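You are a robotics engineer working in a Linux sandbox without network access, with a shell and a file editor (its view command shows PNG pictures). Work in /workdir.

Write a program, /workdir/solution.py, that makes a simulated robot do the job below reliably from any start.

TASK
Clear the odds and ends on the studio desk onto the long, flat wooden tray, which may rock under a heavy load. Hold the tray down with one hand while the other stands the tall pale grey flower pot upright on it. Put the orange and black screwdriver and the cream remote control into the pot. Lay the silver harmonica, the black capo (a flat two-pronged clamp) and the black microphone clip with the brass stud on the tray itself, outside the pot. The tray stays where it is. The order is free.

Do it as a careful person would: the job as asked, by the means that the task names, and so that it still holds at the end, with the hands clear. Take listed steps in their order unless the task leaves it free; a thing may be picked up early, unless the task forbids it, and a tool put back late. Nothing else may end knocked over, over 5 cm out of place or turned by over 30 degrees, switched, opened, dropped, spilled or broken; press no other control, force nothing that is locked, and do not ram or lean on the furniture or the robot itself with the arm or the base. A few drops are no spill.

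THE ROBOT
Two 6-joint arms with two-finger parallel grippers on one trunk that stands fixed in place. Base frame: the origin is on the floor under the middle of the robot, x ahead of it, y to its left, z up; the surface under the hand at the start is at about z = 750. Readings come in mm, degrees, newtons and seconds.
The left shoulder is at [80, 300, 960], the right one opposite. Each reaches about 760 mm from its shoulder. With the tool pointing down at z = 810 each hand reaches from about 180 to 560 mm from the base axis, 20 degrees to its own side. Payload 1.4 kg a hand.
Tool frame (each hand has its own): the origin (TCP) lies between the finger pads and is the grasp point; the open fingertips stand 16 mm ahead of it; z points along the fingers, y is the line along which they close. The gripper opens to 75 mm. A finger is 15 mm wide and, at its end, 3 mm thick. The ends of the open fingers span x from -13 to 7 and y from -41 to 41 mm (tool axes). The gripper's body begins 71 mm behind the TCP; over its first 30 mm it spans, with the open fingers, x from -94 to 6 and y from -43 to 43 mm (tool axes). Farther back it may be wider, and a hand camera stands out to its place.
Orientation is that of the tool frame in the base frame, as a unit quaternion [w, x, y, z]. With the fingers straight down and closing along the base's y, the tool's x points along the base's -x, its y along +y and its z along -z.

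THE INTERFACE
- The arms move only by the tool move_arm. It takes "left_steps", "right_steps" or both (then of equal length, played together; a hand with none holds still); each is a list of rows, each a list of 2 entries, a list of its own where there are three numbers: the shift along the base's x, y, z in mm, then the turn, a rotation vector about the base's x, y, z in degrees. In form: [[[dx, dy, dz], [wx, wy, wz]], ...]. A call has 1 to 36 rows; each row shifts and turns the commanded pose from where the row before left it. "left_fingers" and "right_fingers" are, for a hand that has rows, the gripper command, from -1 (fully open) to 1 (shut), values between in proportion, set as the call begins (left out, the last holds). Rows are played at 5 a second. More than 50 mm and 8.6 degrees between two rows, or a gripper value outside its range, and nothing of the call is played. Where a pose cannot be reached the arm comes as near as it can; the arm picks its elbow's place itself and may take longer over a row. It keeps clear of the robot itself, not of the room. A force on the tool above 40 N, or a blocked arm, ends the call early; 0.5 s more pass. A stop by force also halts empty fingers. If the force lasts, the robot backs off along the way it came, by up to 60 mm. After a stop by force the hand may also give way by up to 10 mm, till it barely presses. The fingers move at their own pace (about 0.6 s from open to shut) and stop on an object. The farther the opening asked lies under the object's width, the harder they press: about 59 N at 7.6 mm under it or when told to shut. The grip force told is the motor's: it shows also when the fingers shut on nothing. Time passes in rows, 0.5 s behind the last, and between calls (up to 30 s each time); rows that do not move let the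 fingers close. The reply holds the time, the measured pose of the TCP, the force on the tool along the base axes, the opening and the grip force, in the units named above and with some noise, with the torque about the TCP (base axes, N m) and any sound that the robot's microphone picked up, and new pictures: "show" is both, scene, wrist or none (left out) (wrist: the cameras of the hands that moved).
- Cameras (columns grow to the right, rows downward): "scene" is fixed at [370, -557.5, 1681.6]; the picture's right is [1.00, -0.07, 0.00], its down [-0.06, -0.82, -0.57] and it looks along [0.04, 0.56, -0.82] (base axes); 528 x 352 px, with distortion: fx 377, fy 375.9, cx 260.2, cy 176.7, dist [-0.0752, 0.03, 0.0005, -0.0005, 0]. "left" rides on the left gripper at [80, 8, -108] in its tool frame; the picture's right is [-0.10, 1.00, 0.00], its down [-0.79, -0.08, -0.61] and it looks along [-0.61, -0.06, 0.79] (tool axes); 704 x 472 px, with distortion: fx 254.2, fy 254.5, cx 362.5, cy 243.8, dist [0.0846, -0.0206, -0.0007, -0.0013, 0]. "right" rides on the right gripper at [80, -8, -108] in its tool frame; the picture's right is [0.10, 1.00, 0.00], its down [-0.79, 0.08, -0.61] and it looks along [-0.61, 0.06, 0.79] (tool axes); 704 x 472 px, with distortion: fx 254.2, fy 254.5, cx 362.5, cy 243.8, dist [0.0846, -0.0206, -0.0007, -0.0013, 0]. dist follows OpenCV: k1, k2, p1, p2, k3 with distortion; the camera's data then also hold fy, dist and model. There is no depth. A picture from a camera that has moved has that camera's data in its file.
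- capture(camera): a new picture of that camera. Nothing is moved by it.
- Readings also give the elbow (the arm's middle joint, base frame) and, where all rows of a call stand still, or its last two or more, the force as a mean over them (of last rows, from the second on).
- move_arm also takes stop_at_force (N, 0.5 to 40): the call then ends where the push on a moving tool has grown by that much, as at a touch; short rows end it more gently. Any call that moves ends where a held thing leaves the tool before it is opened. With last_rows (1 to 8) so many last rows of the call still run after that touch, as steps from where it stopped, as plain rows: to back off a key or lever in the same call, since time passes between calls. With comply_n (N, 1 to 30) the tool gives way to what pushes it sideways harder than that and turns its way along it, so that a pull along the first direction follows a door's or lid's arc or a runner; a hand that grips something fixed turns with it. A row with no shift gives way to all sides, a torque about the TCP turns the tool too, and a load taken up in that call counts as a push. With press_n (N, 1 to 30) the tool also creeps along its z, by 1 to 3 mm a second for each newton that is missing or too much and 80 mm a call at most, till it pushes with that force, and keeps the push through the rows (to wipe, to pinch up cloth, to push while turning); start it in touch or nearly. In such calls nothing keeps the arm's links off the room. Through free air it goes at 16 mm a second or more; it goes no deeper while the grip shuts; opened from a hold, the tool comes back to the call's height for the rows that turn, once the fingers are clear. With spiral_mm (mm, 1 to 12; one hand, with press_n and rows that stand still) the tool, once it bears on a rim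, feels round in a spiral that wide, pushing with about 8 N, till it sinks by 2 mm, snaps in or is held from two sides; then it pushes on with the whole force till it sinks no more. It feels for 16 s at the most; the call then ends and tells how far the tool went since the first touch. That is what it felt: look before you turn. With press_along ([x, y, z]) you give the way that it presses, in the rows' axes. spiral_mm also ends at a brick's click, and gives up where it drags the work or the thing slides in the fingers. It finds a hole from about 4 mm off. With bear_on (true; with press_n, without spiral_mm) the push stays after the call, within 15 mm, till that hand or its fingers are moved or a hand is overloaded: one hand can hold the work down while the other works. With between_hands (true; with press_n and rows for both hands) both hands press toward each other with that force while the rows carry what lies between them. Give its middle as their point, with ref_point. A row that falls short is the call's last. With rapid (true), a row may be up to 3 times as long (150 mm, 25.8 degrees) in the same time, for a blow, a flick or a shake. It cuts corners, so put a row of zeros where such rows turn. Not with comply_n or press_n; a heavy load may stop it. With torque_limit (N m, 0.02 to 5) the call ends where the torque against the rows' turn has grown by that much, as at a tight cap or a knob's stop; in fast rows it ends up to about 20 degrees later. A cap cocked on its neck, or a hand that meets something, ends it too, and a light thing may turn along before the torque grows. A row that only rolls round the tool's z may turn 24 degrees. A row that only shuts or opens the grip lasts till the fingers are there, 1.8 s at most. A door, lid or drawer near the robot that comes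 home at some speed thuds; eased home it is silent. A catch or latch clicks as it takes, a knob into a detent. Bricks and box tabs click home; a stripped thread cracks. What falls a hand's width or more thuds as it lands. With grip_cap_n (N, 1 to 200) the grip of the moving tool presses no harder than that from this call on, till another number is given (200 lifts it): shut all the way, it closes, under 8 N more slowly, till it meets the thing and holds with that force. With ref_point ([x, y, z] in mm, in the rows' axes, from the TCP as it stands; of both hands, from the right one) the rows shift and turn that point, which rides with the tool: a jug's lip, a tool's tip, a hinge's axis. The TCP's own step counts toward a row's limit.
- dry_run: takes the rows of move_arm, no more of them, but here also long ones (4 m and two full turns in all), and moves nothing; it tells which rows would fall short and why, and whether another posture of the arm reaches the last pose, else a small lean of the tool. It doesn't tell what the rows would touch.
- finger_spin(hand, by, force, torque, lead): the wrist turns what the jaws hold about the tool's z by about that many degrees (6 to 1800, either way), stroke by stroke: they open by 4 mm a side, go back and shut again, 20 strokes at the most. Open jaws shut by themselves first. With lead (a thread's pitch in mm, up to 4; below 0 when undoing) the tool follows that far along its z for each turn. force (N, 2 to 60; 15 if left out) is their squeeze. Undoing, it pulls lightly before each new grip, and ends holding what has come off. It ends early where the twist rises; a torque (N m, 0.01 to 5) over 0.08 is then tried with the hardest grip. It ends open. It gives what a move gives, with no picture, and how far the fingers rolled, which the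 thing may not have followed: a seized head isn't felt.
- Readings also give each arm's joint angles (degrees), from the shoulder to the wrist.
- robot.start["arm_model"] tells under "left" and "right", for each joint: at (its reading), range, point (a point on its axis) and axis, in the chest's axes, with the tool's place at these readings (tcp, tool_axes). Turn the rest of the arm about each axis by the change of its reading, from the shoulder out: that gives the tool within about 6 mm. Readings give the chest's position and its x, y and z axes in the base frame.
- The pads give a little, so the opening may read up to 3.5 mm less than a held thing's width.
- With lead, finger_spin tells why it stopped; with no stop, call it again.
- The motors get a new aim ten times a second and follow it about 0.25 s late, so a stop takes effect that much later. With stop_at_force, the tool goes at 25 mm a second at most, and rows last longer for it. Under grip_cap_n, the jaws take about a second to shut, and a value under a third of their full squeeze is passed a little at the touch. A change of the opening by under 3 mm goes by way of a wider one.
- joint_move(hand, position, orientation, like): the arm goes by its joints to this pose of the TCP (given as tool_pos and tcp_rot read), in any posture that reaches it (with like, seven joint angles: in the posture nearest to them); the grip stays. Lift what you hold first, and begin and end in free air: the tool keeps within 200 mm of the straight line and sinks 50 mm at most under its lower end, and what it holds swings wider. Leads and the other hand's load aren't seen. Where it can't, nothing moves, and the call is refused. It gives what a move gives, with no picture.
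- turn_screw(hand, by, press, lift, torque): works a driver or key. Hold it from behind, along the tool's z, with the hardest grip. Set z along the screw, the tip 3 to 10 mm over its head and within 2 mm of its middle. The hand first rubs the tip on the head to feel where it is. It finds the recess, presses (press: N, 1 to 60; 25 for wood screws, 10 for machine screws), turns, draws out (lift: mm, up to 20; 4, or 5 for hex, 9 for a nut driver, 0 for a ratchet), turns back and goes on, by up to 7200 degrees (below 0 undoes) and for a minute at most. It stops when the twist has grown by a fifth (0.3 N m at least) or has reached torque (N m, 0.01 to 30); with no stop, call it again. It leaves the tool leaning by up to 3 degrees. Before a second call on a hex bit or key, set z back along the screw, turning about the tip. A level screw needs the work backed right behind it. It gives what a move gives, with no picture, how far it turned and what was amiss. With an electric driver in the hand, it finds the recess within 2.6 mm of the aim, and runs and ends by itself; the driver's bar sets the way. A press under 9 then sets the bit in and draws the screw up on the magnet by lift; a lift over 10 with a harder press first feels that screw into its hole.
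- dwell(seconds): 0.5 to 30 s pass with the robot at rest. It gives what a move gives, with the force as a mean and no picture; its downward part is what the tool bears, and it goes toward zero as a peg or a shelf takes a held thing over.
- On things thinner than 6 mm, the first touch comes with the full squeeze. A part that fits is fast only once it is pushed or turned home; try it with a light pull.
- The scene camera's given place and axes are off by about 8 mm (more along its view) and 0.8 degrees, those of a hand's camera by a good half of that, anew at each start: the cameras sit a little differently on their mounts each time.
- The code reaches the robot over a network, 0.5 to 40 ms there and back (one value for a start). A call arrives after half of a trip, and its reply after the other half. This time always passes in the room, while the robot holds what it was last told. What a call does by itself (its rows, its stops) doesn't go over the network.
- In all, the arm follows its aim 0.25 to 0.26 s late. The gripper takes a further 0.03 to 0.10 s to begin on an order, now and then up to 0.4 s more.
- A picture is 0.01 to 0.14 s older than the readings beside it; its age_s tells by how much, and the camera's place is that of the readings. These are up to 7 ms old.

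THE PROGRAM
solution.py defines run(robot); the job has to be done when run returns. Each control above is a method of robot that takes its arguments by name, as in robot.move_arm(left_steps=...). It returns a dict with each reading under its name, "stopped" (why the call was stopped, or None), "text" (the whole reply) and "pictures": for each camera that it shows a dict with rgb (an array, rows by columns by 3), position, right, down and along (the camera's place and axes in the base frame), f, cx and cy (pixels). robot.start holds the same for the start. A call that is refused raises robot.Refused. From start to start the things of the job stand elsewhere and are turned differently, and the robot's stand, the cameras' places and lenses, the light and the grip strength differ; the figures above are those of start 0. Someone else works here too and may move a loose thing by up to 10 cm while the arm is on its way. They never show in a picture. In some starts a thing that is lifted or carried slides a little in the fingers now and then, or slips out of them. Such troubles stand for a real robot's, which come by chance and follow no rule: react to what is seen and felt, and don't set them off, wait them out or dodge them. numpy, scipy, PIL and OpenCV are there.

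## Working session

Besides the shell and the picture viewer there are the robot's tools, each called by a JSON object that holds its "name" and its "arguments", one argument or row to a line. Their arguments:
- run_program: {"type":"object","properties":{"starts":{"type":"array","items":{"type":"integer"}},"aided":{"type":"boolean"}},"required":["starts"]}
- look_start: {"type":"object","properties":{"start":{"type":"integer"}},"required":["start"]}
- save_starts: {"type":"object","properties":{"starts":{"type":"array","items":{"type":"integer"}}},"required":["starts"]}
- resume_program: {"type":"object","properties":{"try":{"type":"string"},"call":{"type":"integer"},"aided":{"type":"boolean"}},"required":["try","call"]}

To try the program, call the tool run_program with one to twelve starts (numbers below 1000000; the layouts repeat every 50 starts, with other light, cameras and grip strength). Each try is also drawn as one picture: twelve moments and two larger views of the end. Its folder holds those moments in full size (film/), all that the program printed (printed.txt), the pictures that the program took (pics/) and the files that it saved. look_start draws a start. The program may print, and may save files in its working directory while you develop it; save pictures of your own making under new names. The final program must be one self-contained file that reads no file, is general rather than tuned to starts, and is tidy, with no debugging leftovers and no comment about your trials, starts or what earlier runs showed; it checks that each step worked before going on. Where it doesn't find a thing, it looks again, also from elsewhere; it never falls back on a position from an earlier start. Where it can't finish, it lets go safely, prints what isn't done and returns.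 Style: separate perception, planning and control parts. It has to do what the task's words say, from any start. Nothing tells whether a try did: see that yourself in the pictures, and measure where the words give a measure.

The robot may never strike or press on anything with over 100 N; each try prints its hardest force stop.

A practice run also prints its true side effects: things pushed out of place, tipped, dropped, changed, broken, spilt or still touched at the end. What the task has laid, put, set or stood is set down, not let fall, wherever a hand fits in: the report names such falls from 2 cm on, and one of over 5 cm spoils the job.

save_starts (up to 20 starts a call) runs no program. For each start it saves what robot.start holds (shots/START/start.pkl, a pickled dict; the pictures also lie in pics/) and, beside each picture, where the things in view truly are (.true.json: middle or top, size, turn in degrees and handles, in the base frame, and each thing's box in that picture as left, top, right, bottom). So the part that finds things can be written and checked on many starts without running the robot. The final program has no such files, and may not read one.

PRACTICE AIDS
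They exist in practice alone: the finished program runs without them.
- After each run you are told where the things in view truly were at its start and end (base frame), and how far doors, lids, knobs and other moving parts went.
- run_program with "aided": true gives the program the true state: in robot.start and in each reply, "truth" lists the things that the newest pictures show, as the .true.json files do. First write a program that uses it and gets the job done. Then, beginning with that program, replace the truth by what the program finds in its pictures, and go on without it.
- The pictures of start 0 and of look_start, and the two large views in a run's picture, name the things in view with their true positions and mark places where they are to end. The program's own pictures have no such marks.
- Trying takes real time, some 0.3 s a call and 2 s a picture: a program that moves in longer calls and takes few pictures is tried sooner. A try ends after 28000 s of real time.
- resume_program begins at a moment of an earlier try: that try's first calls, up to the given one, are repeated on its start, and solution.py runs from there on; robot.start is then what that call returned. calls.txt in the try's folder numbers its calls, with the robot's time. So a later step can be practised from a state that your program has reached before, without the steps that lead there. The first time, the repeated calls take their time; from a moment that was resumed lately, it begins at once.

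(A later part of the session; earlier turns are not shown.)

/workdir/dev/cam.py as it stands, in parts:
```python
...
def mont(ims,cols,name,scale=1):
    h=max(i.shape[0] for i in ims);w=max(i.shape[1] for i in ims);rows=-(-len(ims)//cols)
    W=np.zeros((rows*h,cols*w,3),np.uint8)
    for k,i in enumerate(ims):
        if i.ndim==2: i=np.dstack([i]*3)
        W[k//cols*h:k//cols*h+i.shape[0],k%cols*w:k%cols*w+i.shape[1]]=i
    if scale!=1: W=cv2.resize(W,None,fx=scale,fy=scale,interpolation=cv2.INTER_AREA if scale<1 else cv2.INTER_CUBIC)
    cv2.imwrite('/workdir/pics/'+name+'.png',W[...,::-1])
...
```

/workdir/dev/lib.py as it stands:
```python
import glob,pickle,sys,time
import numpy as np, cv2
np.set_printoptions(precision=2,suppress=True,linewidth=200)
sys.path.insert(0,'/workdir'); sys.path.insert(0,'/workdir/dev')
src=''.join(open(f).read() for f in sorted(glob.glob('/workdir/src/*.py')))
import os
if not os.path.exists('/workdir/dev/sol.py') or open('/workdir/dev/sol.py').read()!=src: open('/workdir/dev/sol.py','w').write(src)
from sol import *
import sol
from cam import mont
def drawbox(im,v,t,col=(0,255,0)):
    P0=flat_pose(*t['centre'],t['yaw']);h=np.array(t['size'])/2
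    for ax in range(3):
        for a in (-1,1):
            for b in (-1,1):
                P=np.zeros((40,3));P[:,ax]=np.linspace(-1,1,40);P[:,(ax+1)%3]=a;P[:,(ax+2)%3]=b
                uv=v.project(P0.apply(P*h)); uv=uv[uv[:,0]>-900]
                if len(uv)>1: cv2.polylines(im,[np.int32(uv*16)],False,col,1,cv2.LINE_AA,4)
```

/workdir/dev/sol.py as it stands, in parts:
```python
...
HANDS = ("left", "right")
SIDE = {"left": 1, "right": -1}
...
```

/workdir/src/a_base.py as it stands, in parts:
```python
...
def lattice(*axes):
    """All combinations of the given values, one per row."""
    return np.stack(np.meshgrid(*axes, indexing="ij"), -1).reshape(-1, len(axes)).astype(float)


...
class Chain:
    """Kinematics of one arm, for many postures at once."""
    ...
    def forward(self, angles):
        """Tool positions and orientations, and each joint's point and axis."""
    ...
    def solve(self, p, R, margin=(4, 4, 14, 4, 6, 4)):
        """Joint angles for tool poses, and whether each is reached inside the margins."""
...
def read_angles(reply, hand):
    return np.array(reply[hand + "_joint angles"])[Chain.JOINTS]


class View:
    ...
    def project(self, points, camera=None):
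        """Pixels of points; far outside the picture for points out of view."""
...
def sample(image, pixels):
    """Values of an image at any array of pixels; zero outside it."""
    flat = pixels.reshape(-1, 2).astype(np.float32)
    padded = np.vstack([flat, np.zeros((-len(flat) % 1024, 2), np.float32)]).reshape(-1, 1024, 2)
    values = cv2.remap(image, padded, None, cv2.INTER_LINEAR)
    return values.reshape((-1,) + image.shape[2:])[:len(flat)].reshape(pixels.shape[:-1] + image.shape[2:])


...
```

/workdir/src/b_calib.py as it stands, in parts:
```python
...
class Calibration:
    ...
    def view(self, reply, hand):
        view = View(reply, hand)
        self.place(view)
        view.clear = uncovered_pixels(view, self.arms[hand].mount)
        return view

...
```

View /workdir/pics/a.png

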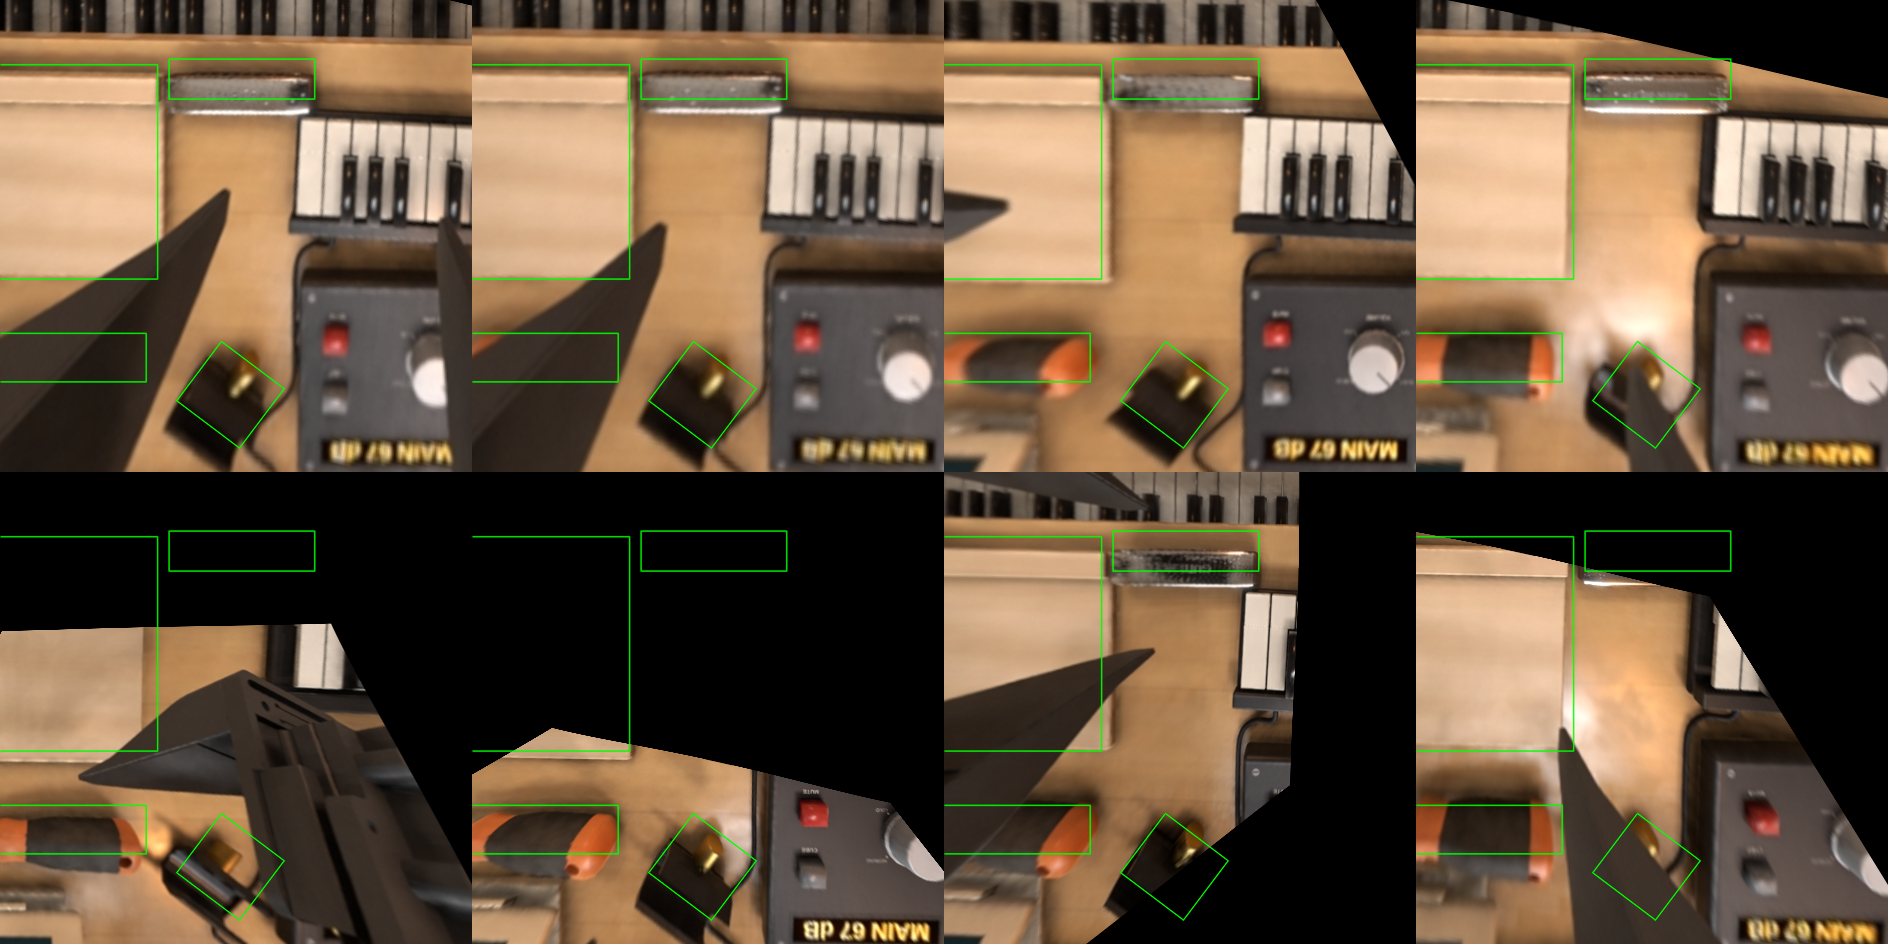

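```bash
cd /workdir; cat > dev/c5.py <<'E'
from lib import *
ims=[]
for s,i,h in ((8,6,'left'),(4,2,'right'),(9,5,'left')):
    L=pickle.load(open(f'runs/004_start{s}/log.pkl','rb'))
    rgb=L[i][1]['pictures'][h]['rgb'];l=np.log(rgb.astype(np.float32)+8)
    ims+=[rgb,cv2.applyColorMap(np.uint8(np.clip((l[...,0]-l[...,2])*200+20,0,255)),cv2.COLORMAP_TURBO)[...,::-1],cv2.applyColorMap(np.uint8(np.clip((l[...,0]+l[...,2]-2*l[...,1])*350+128,0,255)),cv2.COLORMAP_TURBO)[...,::-1]]
mont([i[:380] for i in ims],3,'a',.9)
E
python3 dev/c5.py
```

```text
(no output)
```

View /workdir/pics/a.png

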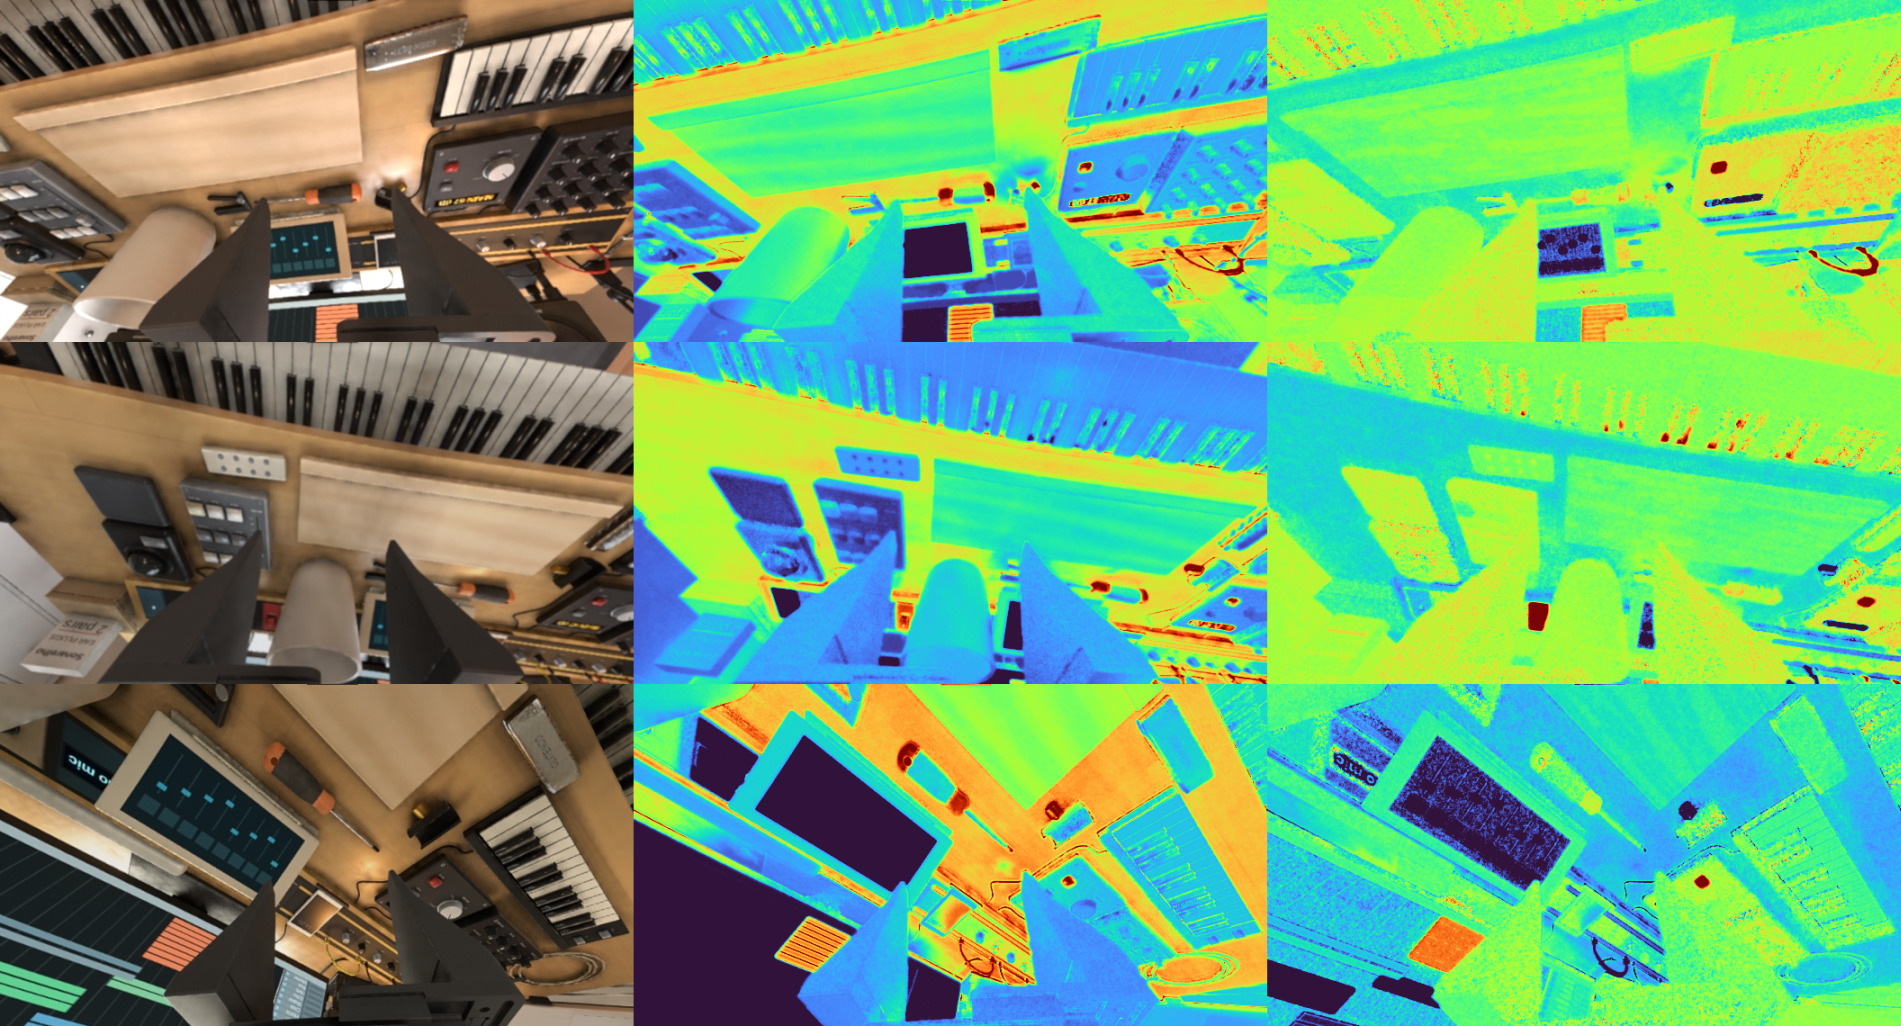

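```bash
cd /workdir; cat > dev/f1.py <<'E'
from lib import *
import re
A=[]
for run in ['003_start3','004_start4','004_start8','004_start9']:
    L=pickle.load(open(f'runs/{run}/log.pkl','rb'));K={h:Chain(L[0][1],h) for h in HANDS};prev={h:K[h].home for h in HANDS};B=[]
    for ln in open(f'runs/{run}/printed.txt'):
        m=re.match(r'(\d+) (\w*) (left|right) t .* err \[(.*?)\] \[(.*?)\]',ln)
        if not m: continue
        i,h=int(m[1]),m[3];e=np.array((m[4]+' '+m[5]).split(),float)
        if np.abs(e).max()>8.5: continue
        q=read_angles(L[i][1],h);p,R,P,Ax=(a[0] for a in K[h].forward(q));J=np.vstack([np.radians(np.cross(Ax,p-P).T),Ax.T])
        B.append(np.r_[np.linalg.solve(J,e),q-prev[h],SIDE[h],q]);prev[h]=q
    B=np.array(B)
    for s in (1,-1):
        b=B[B[:,12]==s];print(run,s,' | '.join('%5.2f(%.2f) %5.2f(%.2f)'%(b[b[:,6+j]>2,j].mean(),b[b[:,6+j]>2,j].std(),b[b[:,6+j]<-2,j].mean(),b[b[:,6+j]<-2,j].std()) for j in range(6)))
E
python3 dev/f1.py 2>/dev/null
```

```text
003_start3 1 -0.11(0.14)  0.09(0.15) | -0.44(0.47)  0.70(0.19) | -0.06(0.44)  0.39(0.24) | -0.42(0.19)  0.18(0.22) |  0.14(0.00)  0.13(0.00) | -0.43(0.18)  0.12(0.26)
003_start3 -1 -0.00(0.11)  0.20(0.11) | -0.36(0.18)  0.71(0.09) | -0.32(0.23)  0.18(0.34) | -0.21(0.25)  0.16(0.17) | -0.33(0.07)  0.20(0.00) | -0.10(0.05)  0.54(0.15)
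004_start4 1 -0.23(0.07)  0.06(0.24) | -0.81(0.07)  0.66(0.16) |  0.09(0.19)  0.53(0.47) | -0.37(0.13)  0.09(0.22) | -0.29(0.26)  0.28(0.11) | -0.34(0.05)  0.27(0.07)
004_start4 -1 -0.15(0.07)  0.21(0.22) | -0.45(0.20)  0.68(0.29) | -0.26(0.63)  0.46(0.35) | -0.25(0.38)  0.29(0.23) | -0.33(0.07)  0.39(0.03) | -0.02(0.34)  0.46(0.14)
004_start8 1 -0.28(0.14) -0.17(0.37) | -0.35(0.28)  0.79(0.27) | -0.38(0.13)  0.32(0.44) | -0.38(0.08)  0.46(0.36) | -0.24(0.21) -0.09(0.43) | -0.36(0.05) -0.01(0.13)
004_start8 -1 -0.05(0.07)  0.22(0.06) | -0.54(0.19)  0.67(0.23) | -0.23(0.31)  0.45(0.16) | -0.14(0.05)  0.04(0.15) | -0.26(0.06)  0.34(0.13) | -0.14(0.24)  0.50(0.19)
004_start9 1 -0.29(0.13) -0.06(0.20) | -0.06(0.73)  0.99(0.49) | -0.85(0.63)  0.48(0.80) | -0.48(0.29)  0.50(0.53) | -0.32(0.10)  0.01(0.35) | -0.22(0.16)  0.41(0.16)
004_start9 -1 -0.09(0.04)  0.29(0.06) | -0.55(0.30)  0.34(0.28) |  0.27(0.26)  0.49(0.48) | -0.66(0.29) -0.34(0.15) | -0.35(0.11)  0.24(0.04) | -0.14(0.07)  0.60(0.03)
```

```bash
cd /workdir; cat > dev/c6.py <<'E'
from lib import *
for s in (8,9):
    run=f'runs/004_start{s}'
    L=pickle.load(open(run+'/log.pkl','rb'));C,vs=pickle.load(open(run+'/cal.pkl','rb'))
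    c=np.array([t for t in L[0][1]['truth'] if t['name']=='keyboard tray'][0]['centre'])
    tr=c+lattice(np.arange(-40,60,5),np.arange(-200,200,5),[1]);dk=c+lattice([88,92,96],np.arange(-80,280,5),[-7])
    for i,(t,l) in enumerate(L):
        if 'left' in l['pictures']:
            v=C.view(l,'left');o=[]
            for P in (tr,dk):
                uv=v.project(P);k=sample(v.clear,uv)>.99;m=np.median(sample(v.rgb,uv)[k],0);o+=[m,np.log((m[0]+8)/(m[2]+8)).round(2)]
            print(s,i,*o,v.rgb.mean().round())
E
python3 dev/c6.py 2>/dev/null
cat > dev/c7.py <<'E'
from lib import *
L=pickle.load(open('runs/003_start3/log.pkl','rb'));L4=pickle.load(open('runs/004_start4/log.pkl','rb'));L9=pickle.load(open('runs/004_start9/log.pkl','rb'));L8=pickle.load(open('runs/004_start8/log.pkl','rb'))
ims=[]
for s,LL,i,h,n in [(9,L9,4,'right','capo'),(9,L9,5,'left','capo'),(9,L9,16,'left','capo'),(9,L9,3,'right','capo'),(4,L4,18,'left','microphone clip'),(4,L4,19,'left','microphone clip'),(8,L8,18,'left','microphone clip'),(9,L9,5,'left','microphone clip')]:
    C,vs=pickle.load(open(f'runs/004_start{s}/cal.pkl','rb'));v=C.view(LL[i][1],h);t=[t for t in LL[0][1]['truth'] if t['name']==n][0]
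    u=v.project(np.array([t['centre']]))[0];r=50*254/np.linalg.norm(v.camera.p-t['centre'])*1.25
    ims.append(cv2.warpAffine(v.rgb,np.array([[200/r,0,200-u[0]*200/r],[0,200/r,200-u[1]*200/r]]),(400,400),flags=cv2.INTER_CUBIC))
mont([np.uint8(255*(i/255)**.6) for i in ims],4,'a')
E
python3 dev/c7.py
```

```text
8 0 [227. 185. 147.] 0.42 [175. 129.  83.] 0.7 99.0
8 1 [215. 176. 138.] 0.42 [169.  124.5  81. ] 0.69 97.0
8 2 [232. 189. 149.] 0.42 [180. 133.  86.] 0.69 96.0
8 3 [205.5 166.  128. ] 0.45 [180. 133.  86.] 0.69 91.0
8 4 [188. 155. 120.] 0.43 [155. 112.  72.] 0.71 99.0
8 5 [227. 186. 147.] 0.42 [179. 134.  92.] 0.63 93.0
8 6 [233. 192. 152.] 0.41 [188. 141.  93.] 0.66 103.0
8 16 [168. 138. 107.] 0.43 [150. 111.  78.] 0.61 93.0
8 17 [190. 154. 118.] 0.45 [169. 126.  83.] 0.67 97.0
8 18 [nan nan nan] nan [182. 135.  87.] 0.69 84.0
8 19 [205. 168. 132.] 0.42 [168.5 124.   81. ] 0.68 79.0
8 20 [218.  179.5 143. ] 0.4 [174. 131.  93.] 0.59 114.0
8 21 [220. 181. 144.] 0.41 [175.  131.   89.5] 0.63 116.0
8 22 [205. 168. 134.] 0.41 [164. 123.  83.] 0.64 109.0
8 23 [227. 187. 148.] 0.41 [182. 137.  95.] 0.61 122.0
9 0 [189. 155. 111.] 0.5 [135.   97.5  57.5] 0.78 88.0
9 1 [184. 151. 108.] 0.5 [133.5  96.   56. ] 0.79 87.0
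9 2 [199. 164. 117.] 0.5 [173. 127.  75.] 0.78 94.0
9 3 [nan nan nan] nan [105.  74.  43.] 0.8 79.0
9 4 [166. 137.  98.] 0.5 [113.5  81.   47. ] 0.79 92.0
9 5 [167. 136.  98.] 0.5 [138.5 100.5  59. ] 0.78 79.0
9 6 [195. 161. 116.] 0.49 [151. 110.  66.] 0.76 97.0
9 16 [172. 142. 101.] 0.5 [113.  81.  46.] 0.81 107.0
9 17 [159. 129.  91.] 0.52 [159. 117.  68.] 0.79 89.0
9 18 [192. 157. 113.] 0.5 [135.  97.  57.] 0.79 89.0
9 19 [199. 163. 119.] 0.49 [160. 118.  71.] 0.75 69.0
9 20 [199. 164. 119.] 0.49 [149. 110.  66.] 0.75 107.0
9 21 [201. 166. 120.] 0.49 [149. 108.  65.] 0.77 108.0
9 22 [208. 171. 124.] 0.49 [153. 111.  66.] 0.78 112.0
9 23 [176. 145. 104.] 0.5 [121.  88.  52.] 0.77 94.0
```

View /workdir/pics/a.png

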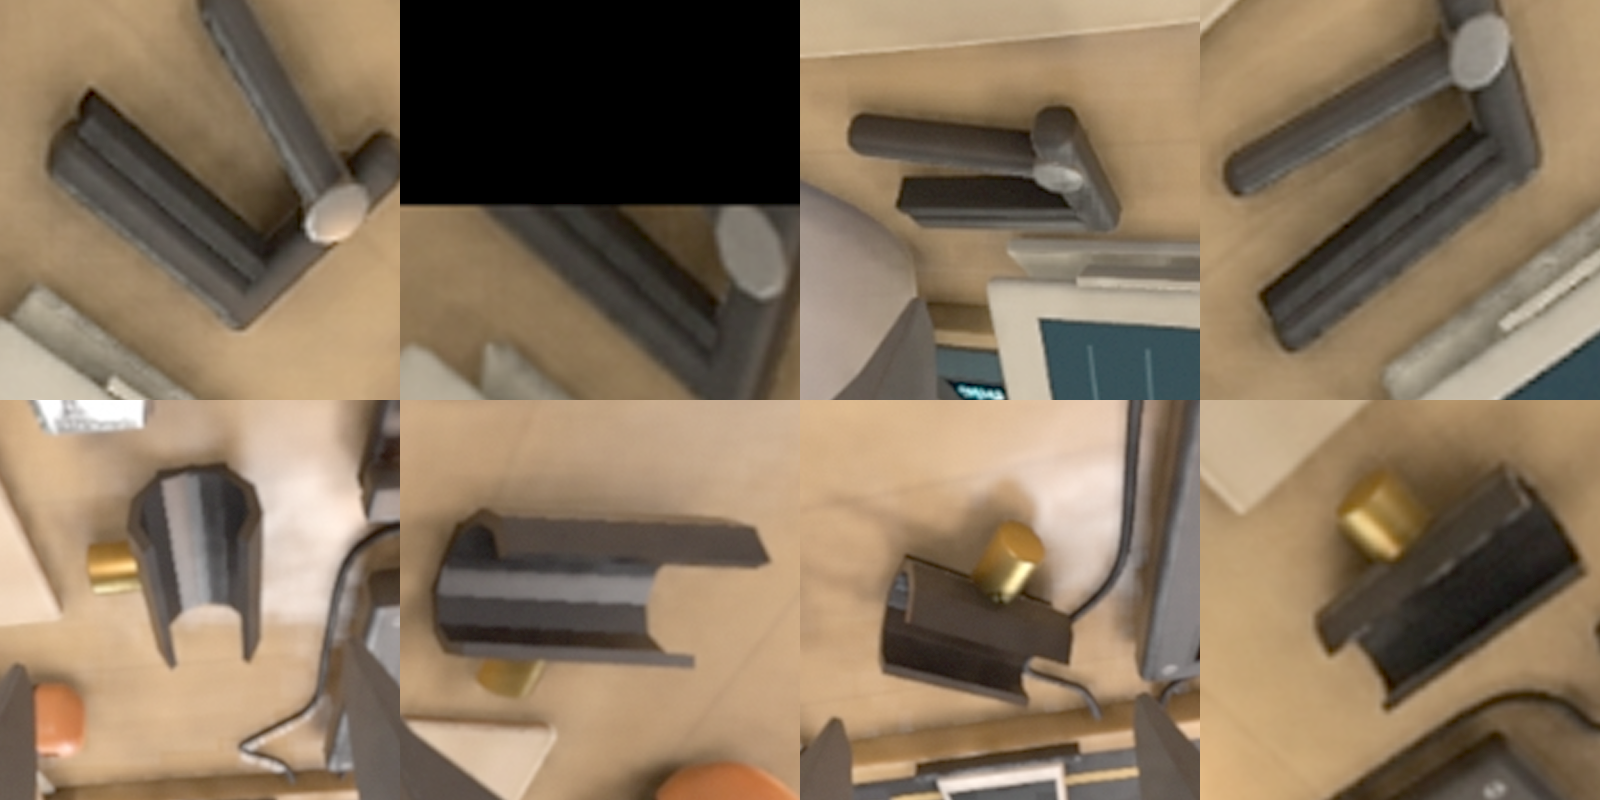

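```bash
cd /workdir; ls; ls src dev runs; wc -l src/* dev/*; cat src/a_base.py
```

```text
dev
pics
runs
shots
solution.py
src
start0
tab.py
tab2.py
dev:
ba.py
c1.py
c2.py
c3.py
c4.py
c5.py
c6.py
c7.py
cam.py
common.txt
f1.py
fing.pkl
fing.py
fit.py
kin.py
lib.py
sol.py
v1.py
v2.py
v3.py
v4.py
v5.py
v6.py
v7.py

runs:
003_start3
004_start4
004_start8
004_start9

src:
a_base.py
b_calib.py
  212 src/a_base.py
  244 src/b_calib.py
   69 dev/ba.py
   11 dev/c1.py
   14 dev/c2.py
   14 dev/c3.py
   13 dev/c4.py
    7 dev/c5.py
   12 dev/c6.py
    8 dev/c7.py
   38 dev/cam.py
   28 dev/common.txt
   15 dev/f1.py
   14 dev/fing.pkl
   67 dev/fing.py
   25 dev/fit.py
   43 dev/kin.py
   18 dev/lib.py
  456 dev/sol.py
   10 dev/v1.py
   30 dev/v2.py
   16 dev/v3.py
   13 dev/v4.py
   22 dev/v5.py
    4 dev/v6.py
   11 dev/v7.py
 1414 total
"""Clear the studio desk onto the wooden tray.

The file has five parts: the shapes of the robot and the things, calibration,
perception, planning and control.  Lengths are in mm and angles in degrees.
"""
import itertools
from dataclasses import dataclass, field

import cv2
import numpy as np
from scipy import ndimage
from scipy.optimize import least_squares
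from scipy.sparse import coo_matrix
from scipy.sparse.csgraph import connected_components
from scipy.spatial.transform import Rotation

# =============================================================================
# Geometry
# =============================================================================

HANDS = ("left", "right")
SIDE = {"left": 1, "right": -1}
UP = np.array([0.0, 0.0, 1.0])
TOOL_DOWN = np.diag([-1.0, 1.0, -1.0])
DESK_Z = 750.0
FULL_OPENING = 75.0


def turn(vector):
    """Rotation matrix (or matrices) of a rotation vector."""
    return Rotation.from_rotvec(np.radians(vector)).as_matrix()


def turn_vector(matrix):
    return np.degrees(Rotation.from_matrix(matrix).as_rotvec())


def unit(vector):
    return vector / np.maximum(np.linalg.norm(vector, axis=-1, keepdims=True), 1e-9)


def lattice(*axes):
    """All combinations of the given values, one per row."""
    return np.stack(np.meshgrid(*axes, indexing="ij"), -1).reshape(-1, len(axes)).astype(float)


class Pose:
    """A position p with an orientation R."""

    def __init__(self, p=(0, 0, 0), R=np.eye(3)):
        self.p, self.R = np.array(p, float), np.array(R, float)

    def __matmul__(self, other):
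        return Pose(self.p + self.R @ other.p, self.R @ other.R)

    def inverse(self):
        return Pose(-self.R.T @ self.p, self.R.T)

    def apply(self, points):
        return np.asarray(points, float) @ self.R.T + self.p

    def local(self, points):
        return (np.asarray(points, float) - self.p) @ self.R

    def shifted(self, shift):
        return Pose(self.p + shift, self.R)

    def toward(self, other, share):
        spin = turn_vector(other.R @ self.R.T)
        return Pose(self.p + share * (other.p - self.p), turn(share * spin) @ self.R)

    def gap(self, other):
        """Distance and angle to another pose."""
        return np.linalg.norm(other.p - self.p), np.linalg.norm(turn_vector(other.R @ self.R.T))

    @property
    def yaw(self):
        return np.degrees(np.arctan2(self.R[1, 0], self.R[0, 0]))


def flat_pose(x, y, z, yaw):
    return Pose((x, y, z), turn(yaw * UP))


def tool_pose(p, yaw=0.0, lean_x=0.0, lean_y=0.0):
    """The tool pointing down, turned by yaw, then leant about the base's x and y."""
    return Pose(p, turn([lean_x, lean_y, 0]) @ turn(yaw * UP) @ TOOL_DOWN)


class Chain:
    """Kinematics of one arm, for many postures at once."""

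    JOINTS = [0, 1, 3, 4, 5, 6]

    def __init__(self, start, hand):
        model = start["arm_model"][hand]
        chest = Pose(start["chest position"], np.transpose(start["chest axes"]))
        self.home = np.array(model["at"])[self.JOINTS]
        self.limits = np.array(model["range"])[self.JOINTS]
        self.points = chest.apply(np.array(model["point"])[self.JOINTS])
        self.axes = unit(np.array(model["axis"])[self.JOINTS] @ chest.R.T)
        self.tool = chest @ Pose(model["tcp"], turn(turn_vector(np.transpose(model["tool_axes"]))))

    def forward(self, angles):
        """Tool positions and orientations, and each joint's point and axis."""
        angles = np.atleast_2d(angles)
        R = np.tile(np.eye(3), (len(angles), 1, 1))
        shift = np.zeros((len(angles), 3))
        points, axes = [], []
        for point, axis, change in zip(self.points, self.axes, (angles - self.home).T):
            points.append(R @ point + shift)
            axes.append(R @ axis)
            R = R @ turn(change[:, None] * axis)
            shift = points[-1] - R @ point
        return R @ self.tool.p + shift, R @ self.tool.R, np.stack(points, 1), np.stack(axes, 1)

    def pose(self, angles):
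        p, R, _, _ = self.forward(angles)
        return Pose(p[0], R[0])

    def solve(self, p, R, margin=(4, 4, 14, 4, 6, 4)):
        """Joint angles for tool poses, and whether each is reached inside the margins."""
        angles = np.tile(self.home, (len(p), 1))
        low, high = self.limits[:, 0] + margin, self.limits[:, 1] - margin
        for _ in range(16):
            at, facing, points, axes = self.forward(angles)
            error = np.hstack([p - at, 200 * np.radians(turn_vector(R @ facing.transpose(0, 2, 1)))])
            J = np.concatenate([np.cross(axes, at[:, None] - points), 200 * axes], 2)
            step = np.degrees(np.linalg.solve(J @ J.transpose(0, 2, 1) + 60 * np.eye(6),
                                              J @ error[..., None]))[..., 0]
            step /= np.maximum(1, np.abs(step).max(1, keepdims=True) / 25)
            angles = np.clip(angles + step, low, high)
        return angles, np.linalg.norm(error, axis=1) < 1


def read_pose(reply, hand):
    w, x, y, z = reply[hand + "_tcp_rot"]
    return Pose(reply[hand + "_tool_pos"], Rotation.from_quat([x, y, z, w]).as_matrix())


def read_angles(reply, hand):
    return np.array(reply[hand + "_joint angles"])[Chain.JOINTS]


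class View:
    """A picture of a hand camera, with the readings that came with it."""

    def __init__(self, reply, hand):
        picture = reply["pictures"][hand]
        self.hand = hand
        self.rgb = np.ascontiguousarray(picture["rgb"], np.uint8)
        self.lens = np.array([[picture["f"], 0, picture["cx"]],
                              [0, picture.get("fy", picture["f"]), picture["cy"]], [0, 0, 1.0]])
        self.dist = np.array(picture.get("dist", np.zeros(5)), float)
        self.angles = read_angles(reply, hand)
        self.reading = read_pose(reply, hand)
        self.opening = reply[hand + "_width"]
        self.camera = None      # true pose: x to the right, y down, z along the view
        self.clear = None       # pixels that the gripper does not cover

    def project(self, points, camera=None):
        """Pixels of points; far outside the picture for points out of view."""
        q = (camera or self.camera).local(points)
        x, y = np.moveaxis(q[..., :2] / np.maximum(q[..., 2:], 1e-3), -1, 0)
        k1, k2, p1, p2, k3 = self.dist
        r2 = np.minimum(x * x + y * y, 3.0)
        gain = 1 + r2 * (k1 + r2 * (k2 + r2 * k3))
        bent = np.stack([x * gain + 2 * p1 * x * y + p2 * (r2 + 2 * x * x),
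                         y * gain + 2 * p2 * x * y + p1 * (r2 + 2 * y * y)], -1)
        pixels = bent * np.diag(self.lens)[:2] + self.lens[:2, 2]
        pixels[(r2 >= 3.0) | (q[..., 2] < 1)] = -999
        return pixels

    def bearings(self, pixels):
        """Unit rays of pixels in the camera's axes."""
        flat = cv2.undistortPointsIter(np.reshape(pixels, (-1, 1, 2)).astype(float), self.lens,
                                       self.dist, None, None, (3, 30, 1e-6)).reshape(-1, 2)
        return unit(np.c_[flat, np.ones(len(flat))])

    def on_level(self, pixels, z):
        """Where the rays of pixels meet a level plane."""
        rays = self.bearings(pixels) @ self.camera.R.T
        return self.camera.p + rays * (z - self.camera.p[2]) / np.minimum(rays[:, 2:], -0.05)


def sample(image, pixels):
    """Values of an image at any array of pixels; zero outside it."""
    flat = pixels.reshape(-1, 2).astype(np.float32)
    padded = np.vstack([flat, np.zeros((-len(flat) % 1024, 2), np.float32)]).reshape(-1, 1024, 2)
    values = cv2.remap(image, padded, None, cv2.INTER_LINEAR)
    return values.reshape((-1,) + image.shape[2:])[:len(flat)].reshape(pixels.shape[:-1] + image.shape[2:])


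class Grid:
    """Square cells over a part of the desk: rows along x, columns along y."""

    def __init__(self, low, high, cell):
        self.low, self.cell = np.array(low, float), cell
        self.xy = np.stack(np.meshgrid(np.arange(low[0], high[0], cell), np.arange(low[1], high[1], cell),
                                       indexing="ij"), -1).astype(float)
        self.shape = self.xy.shape[:2]

    def points(self, z):
        return np.dstack([self.xy, np.broadcast_to(z, self.shape)])

    def lookup(self, values, points):
        cells = np.rint((points[..., :2] - self.low) / self.cell).astype(int)
        return values[np.clip(cells[..., 0], 0, self.shape[0] - 1), np.clip(cells[..., 1], 0, self.shape[1] - 1)]


WORK_AREA = ((240, -640), (780, 640))
```

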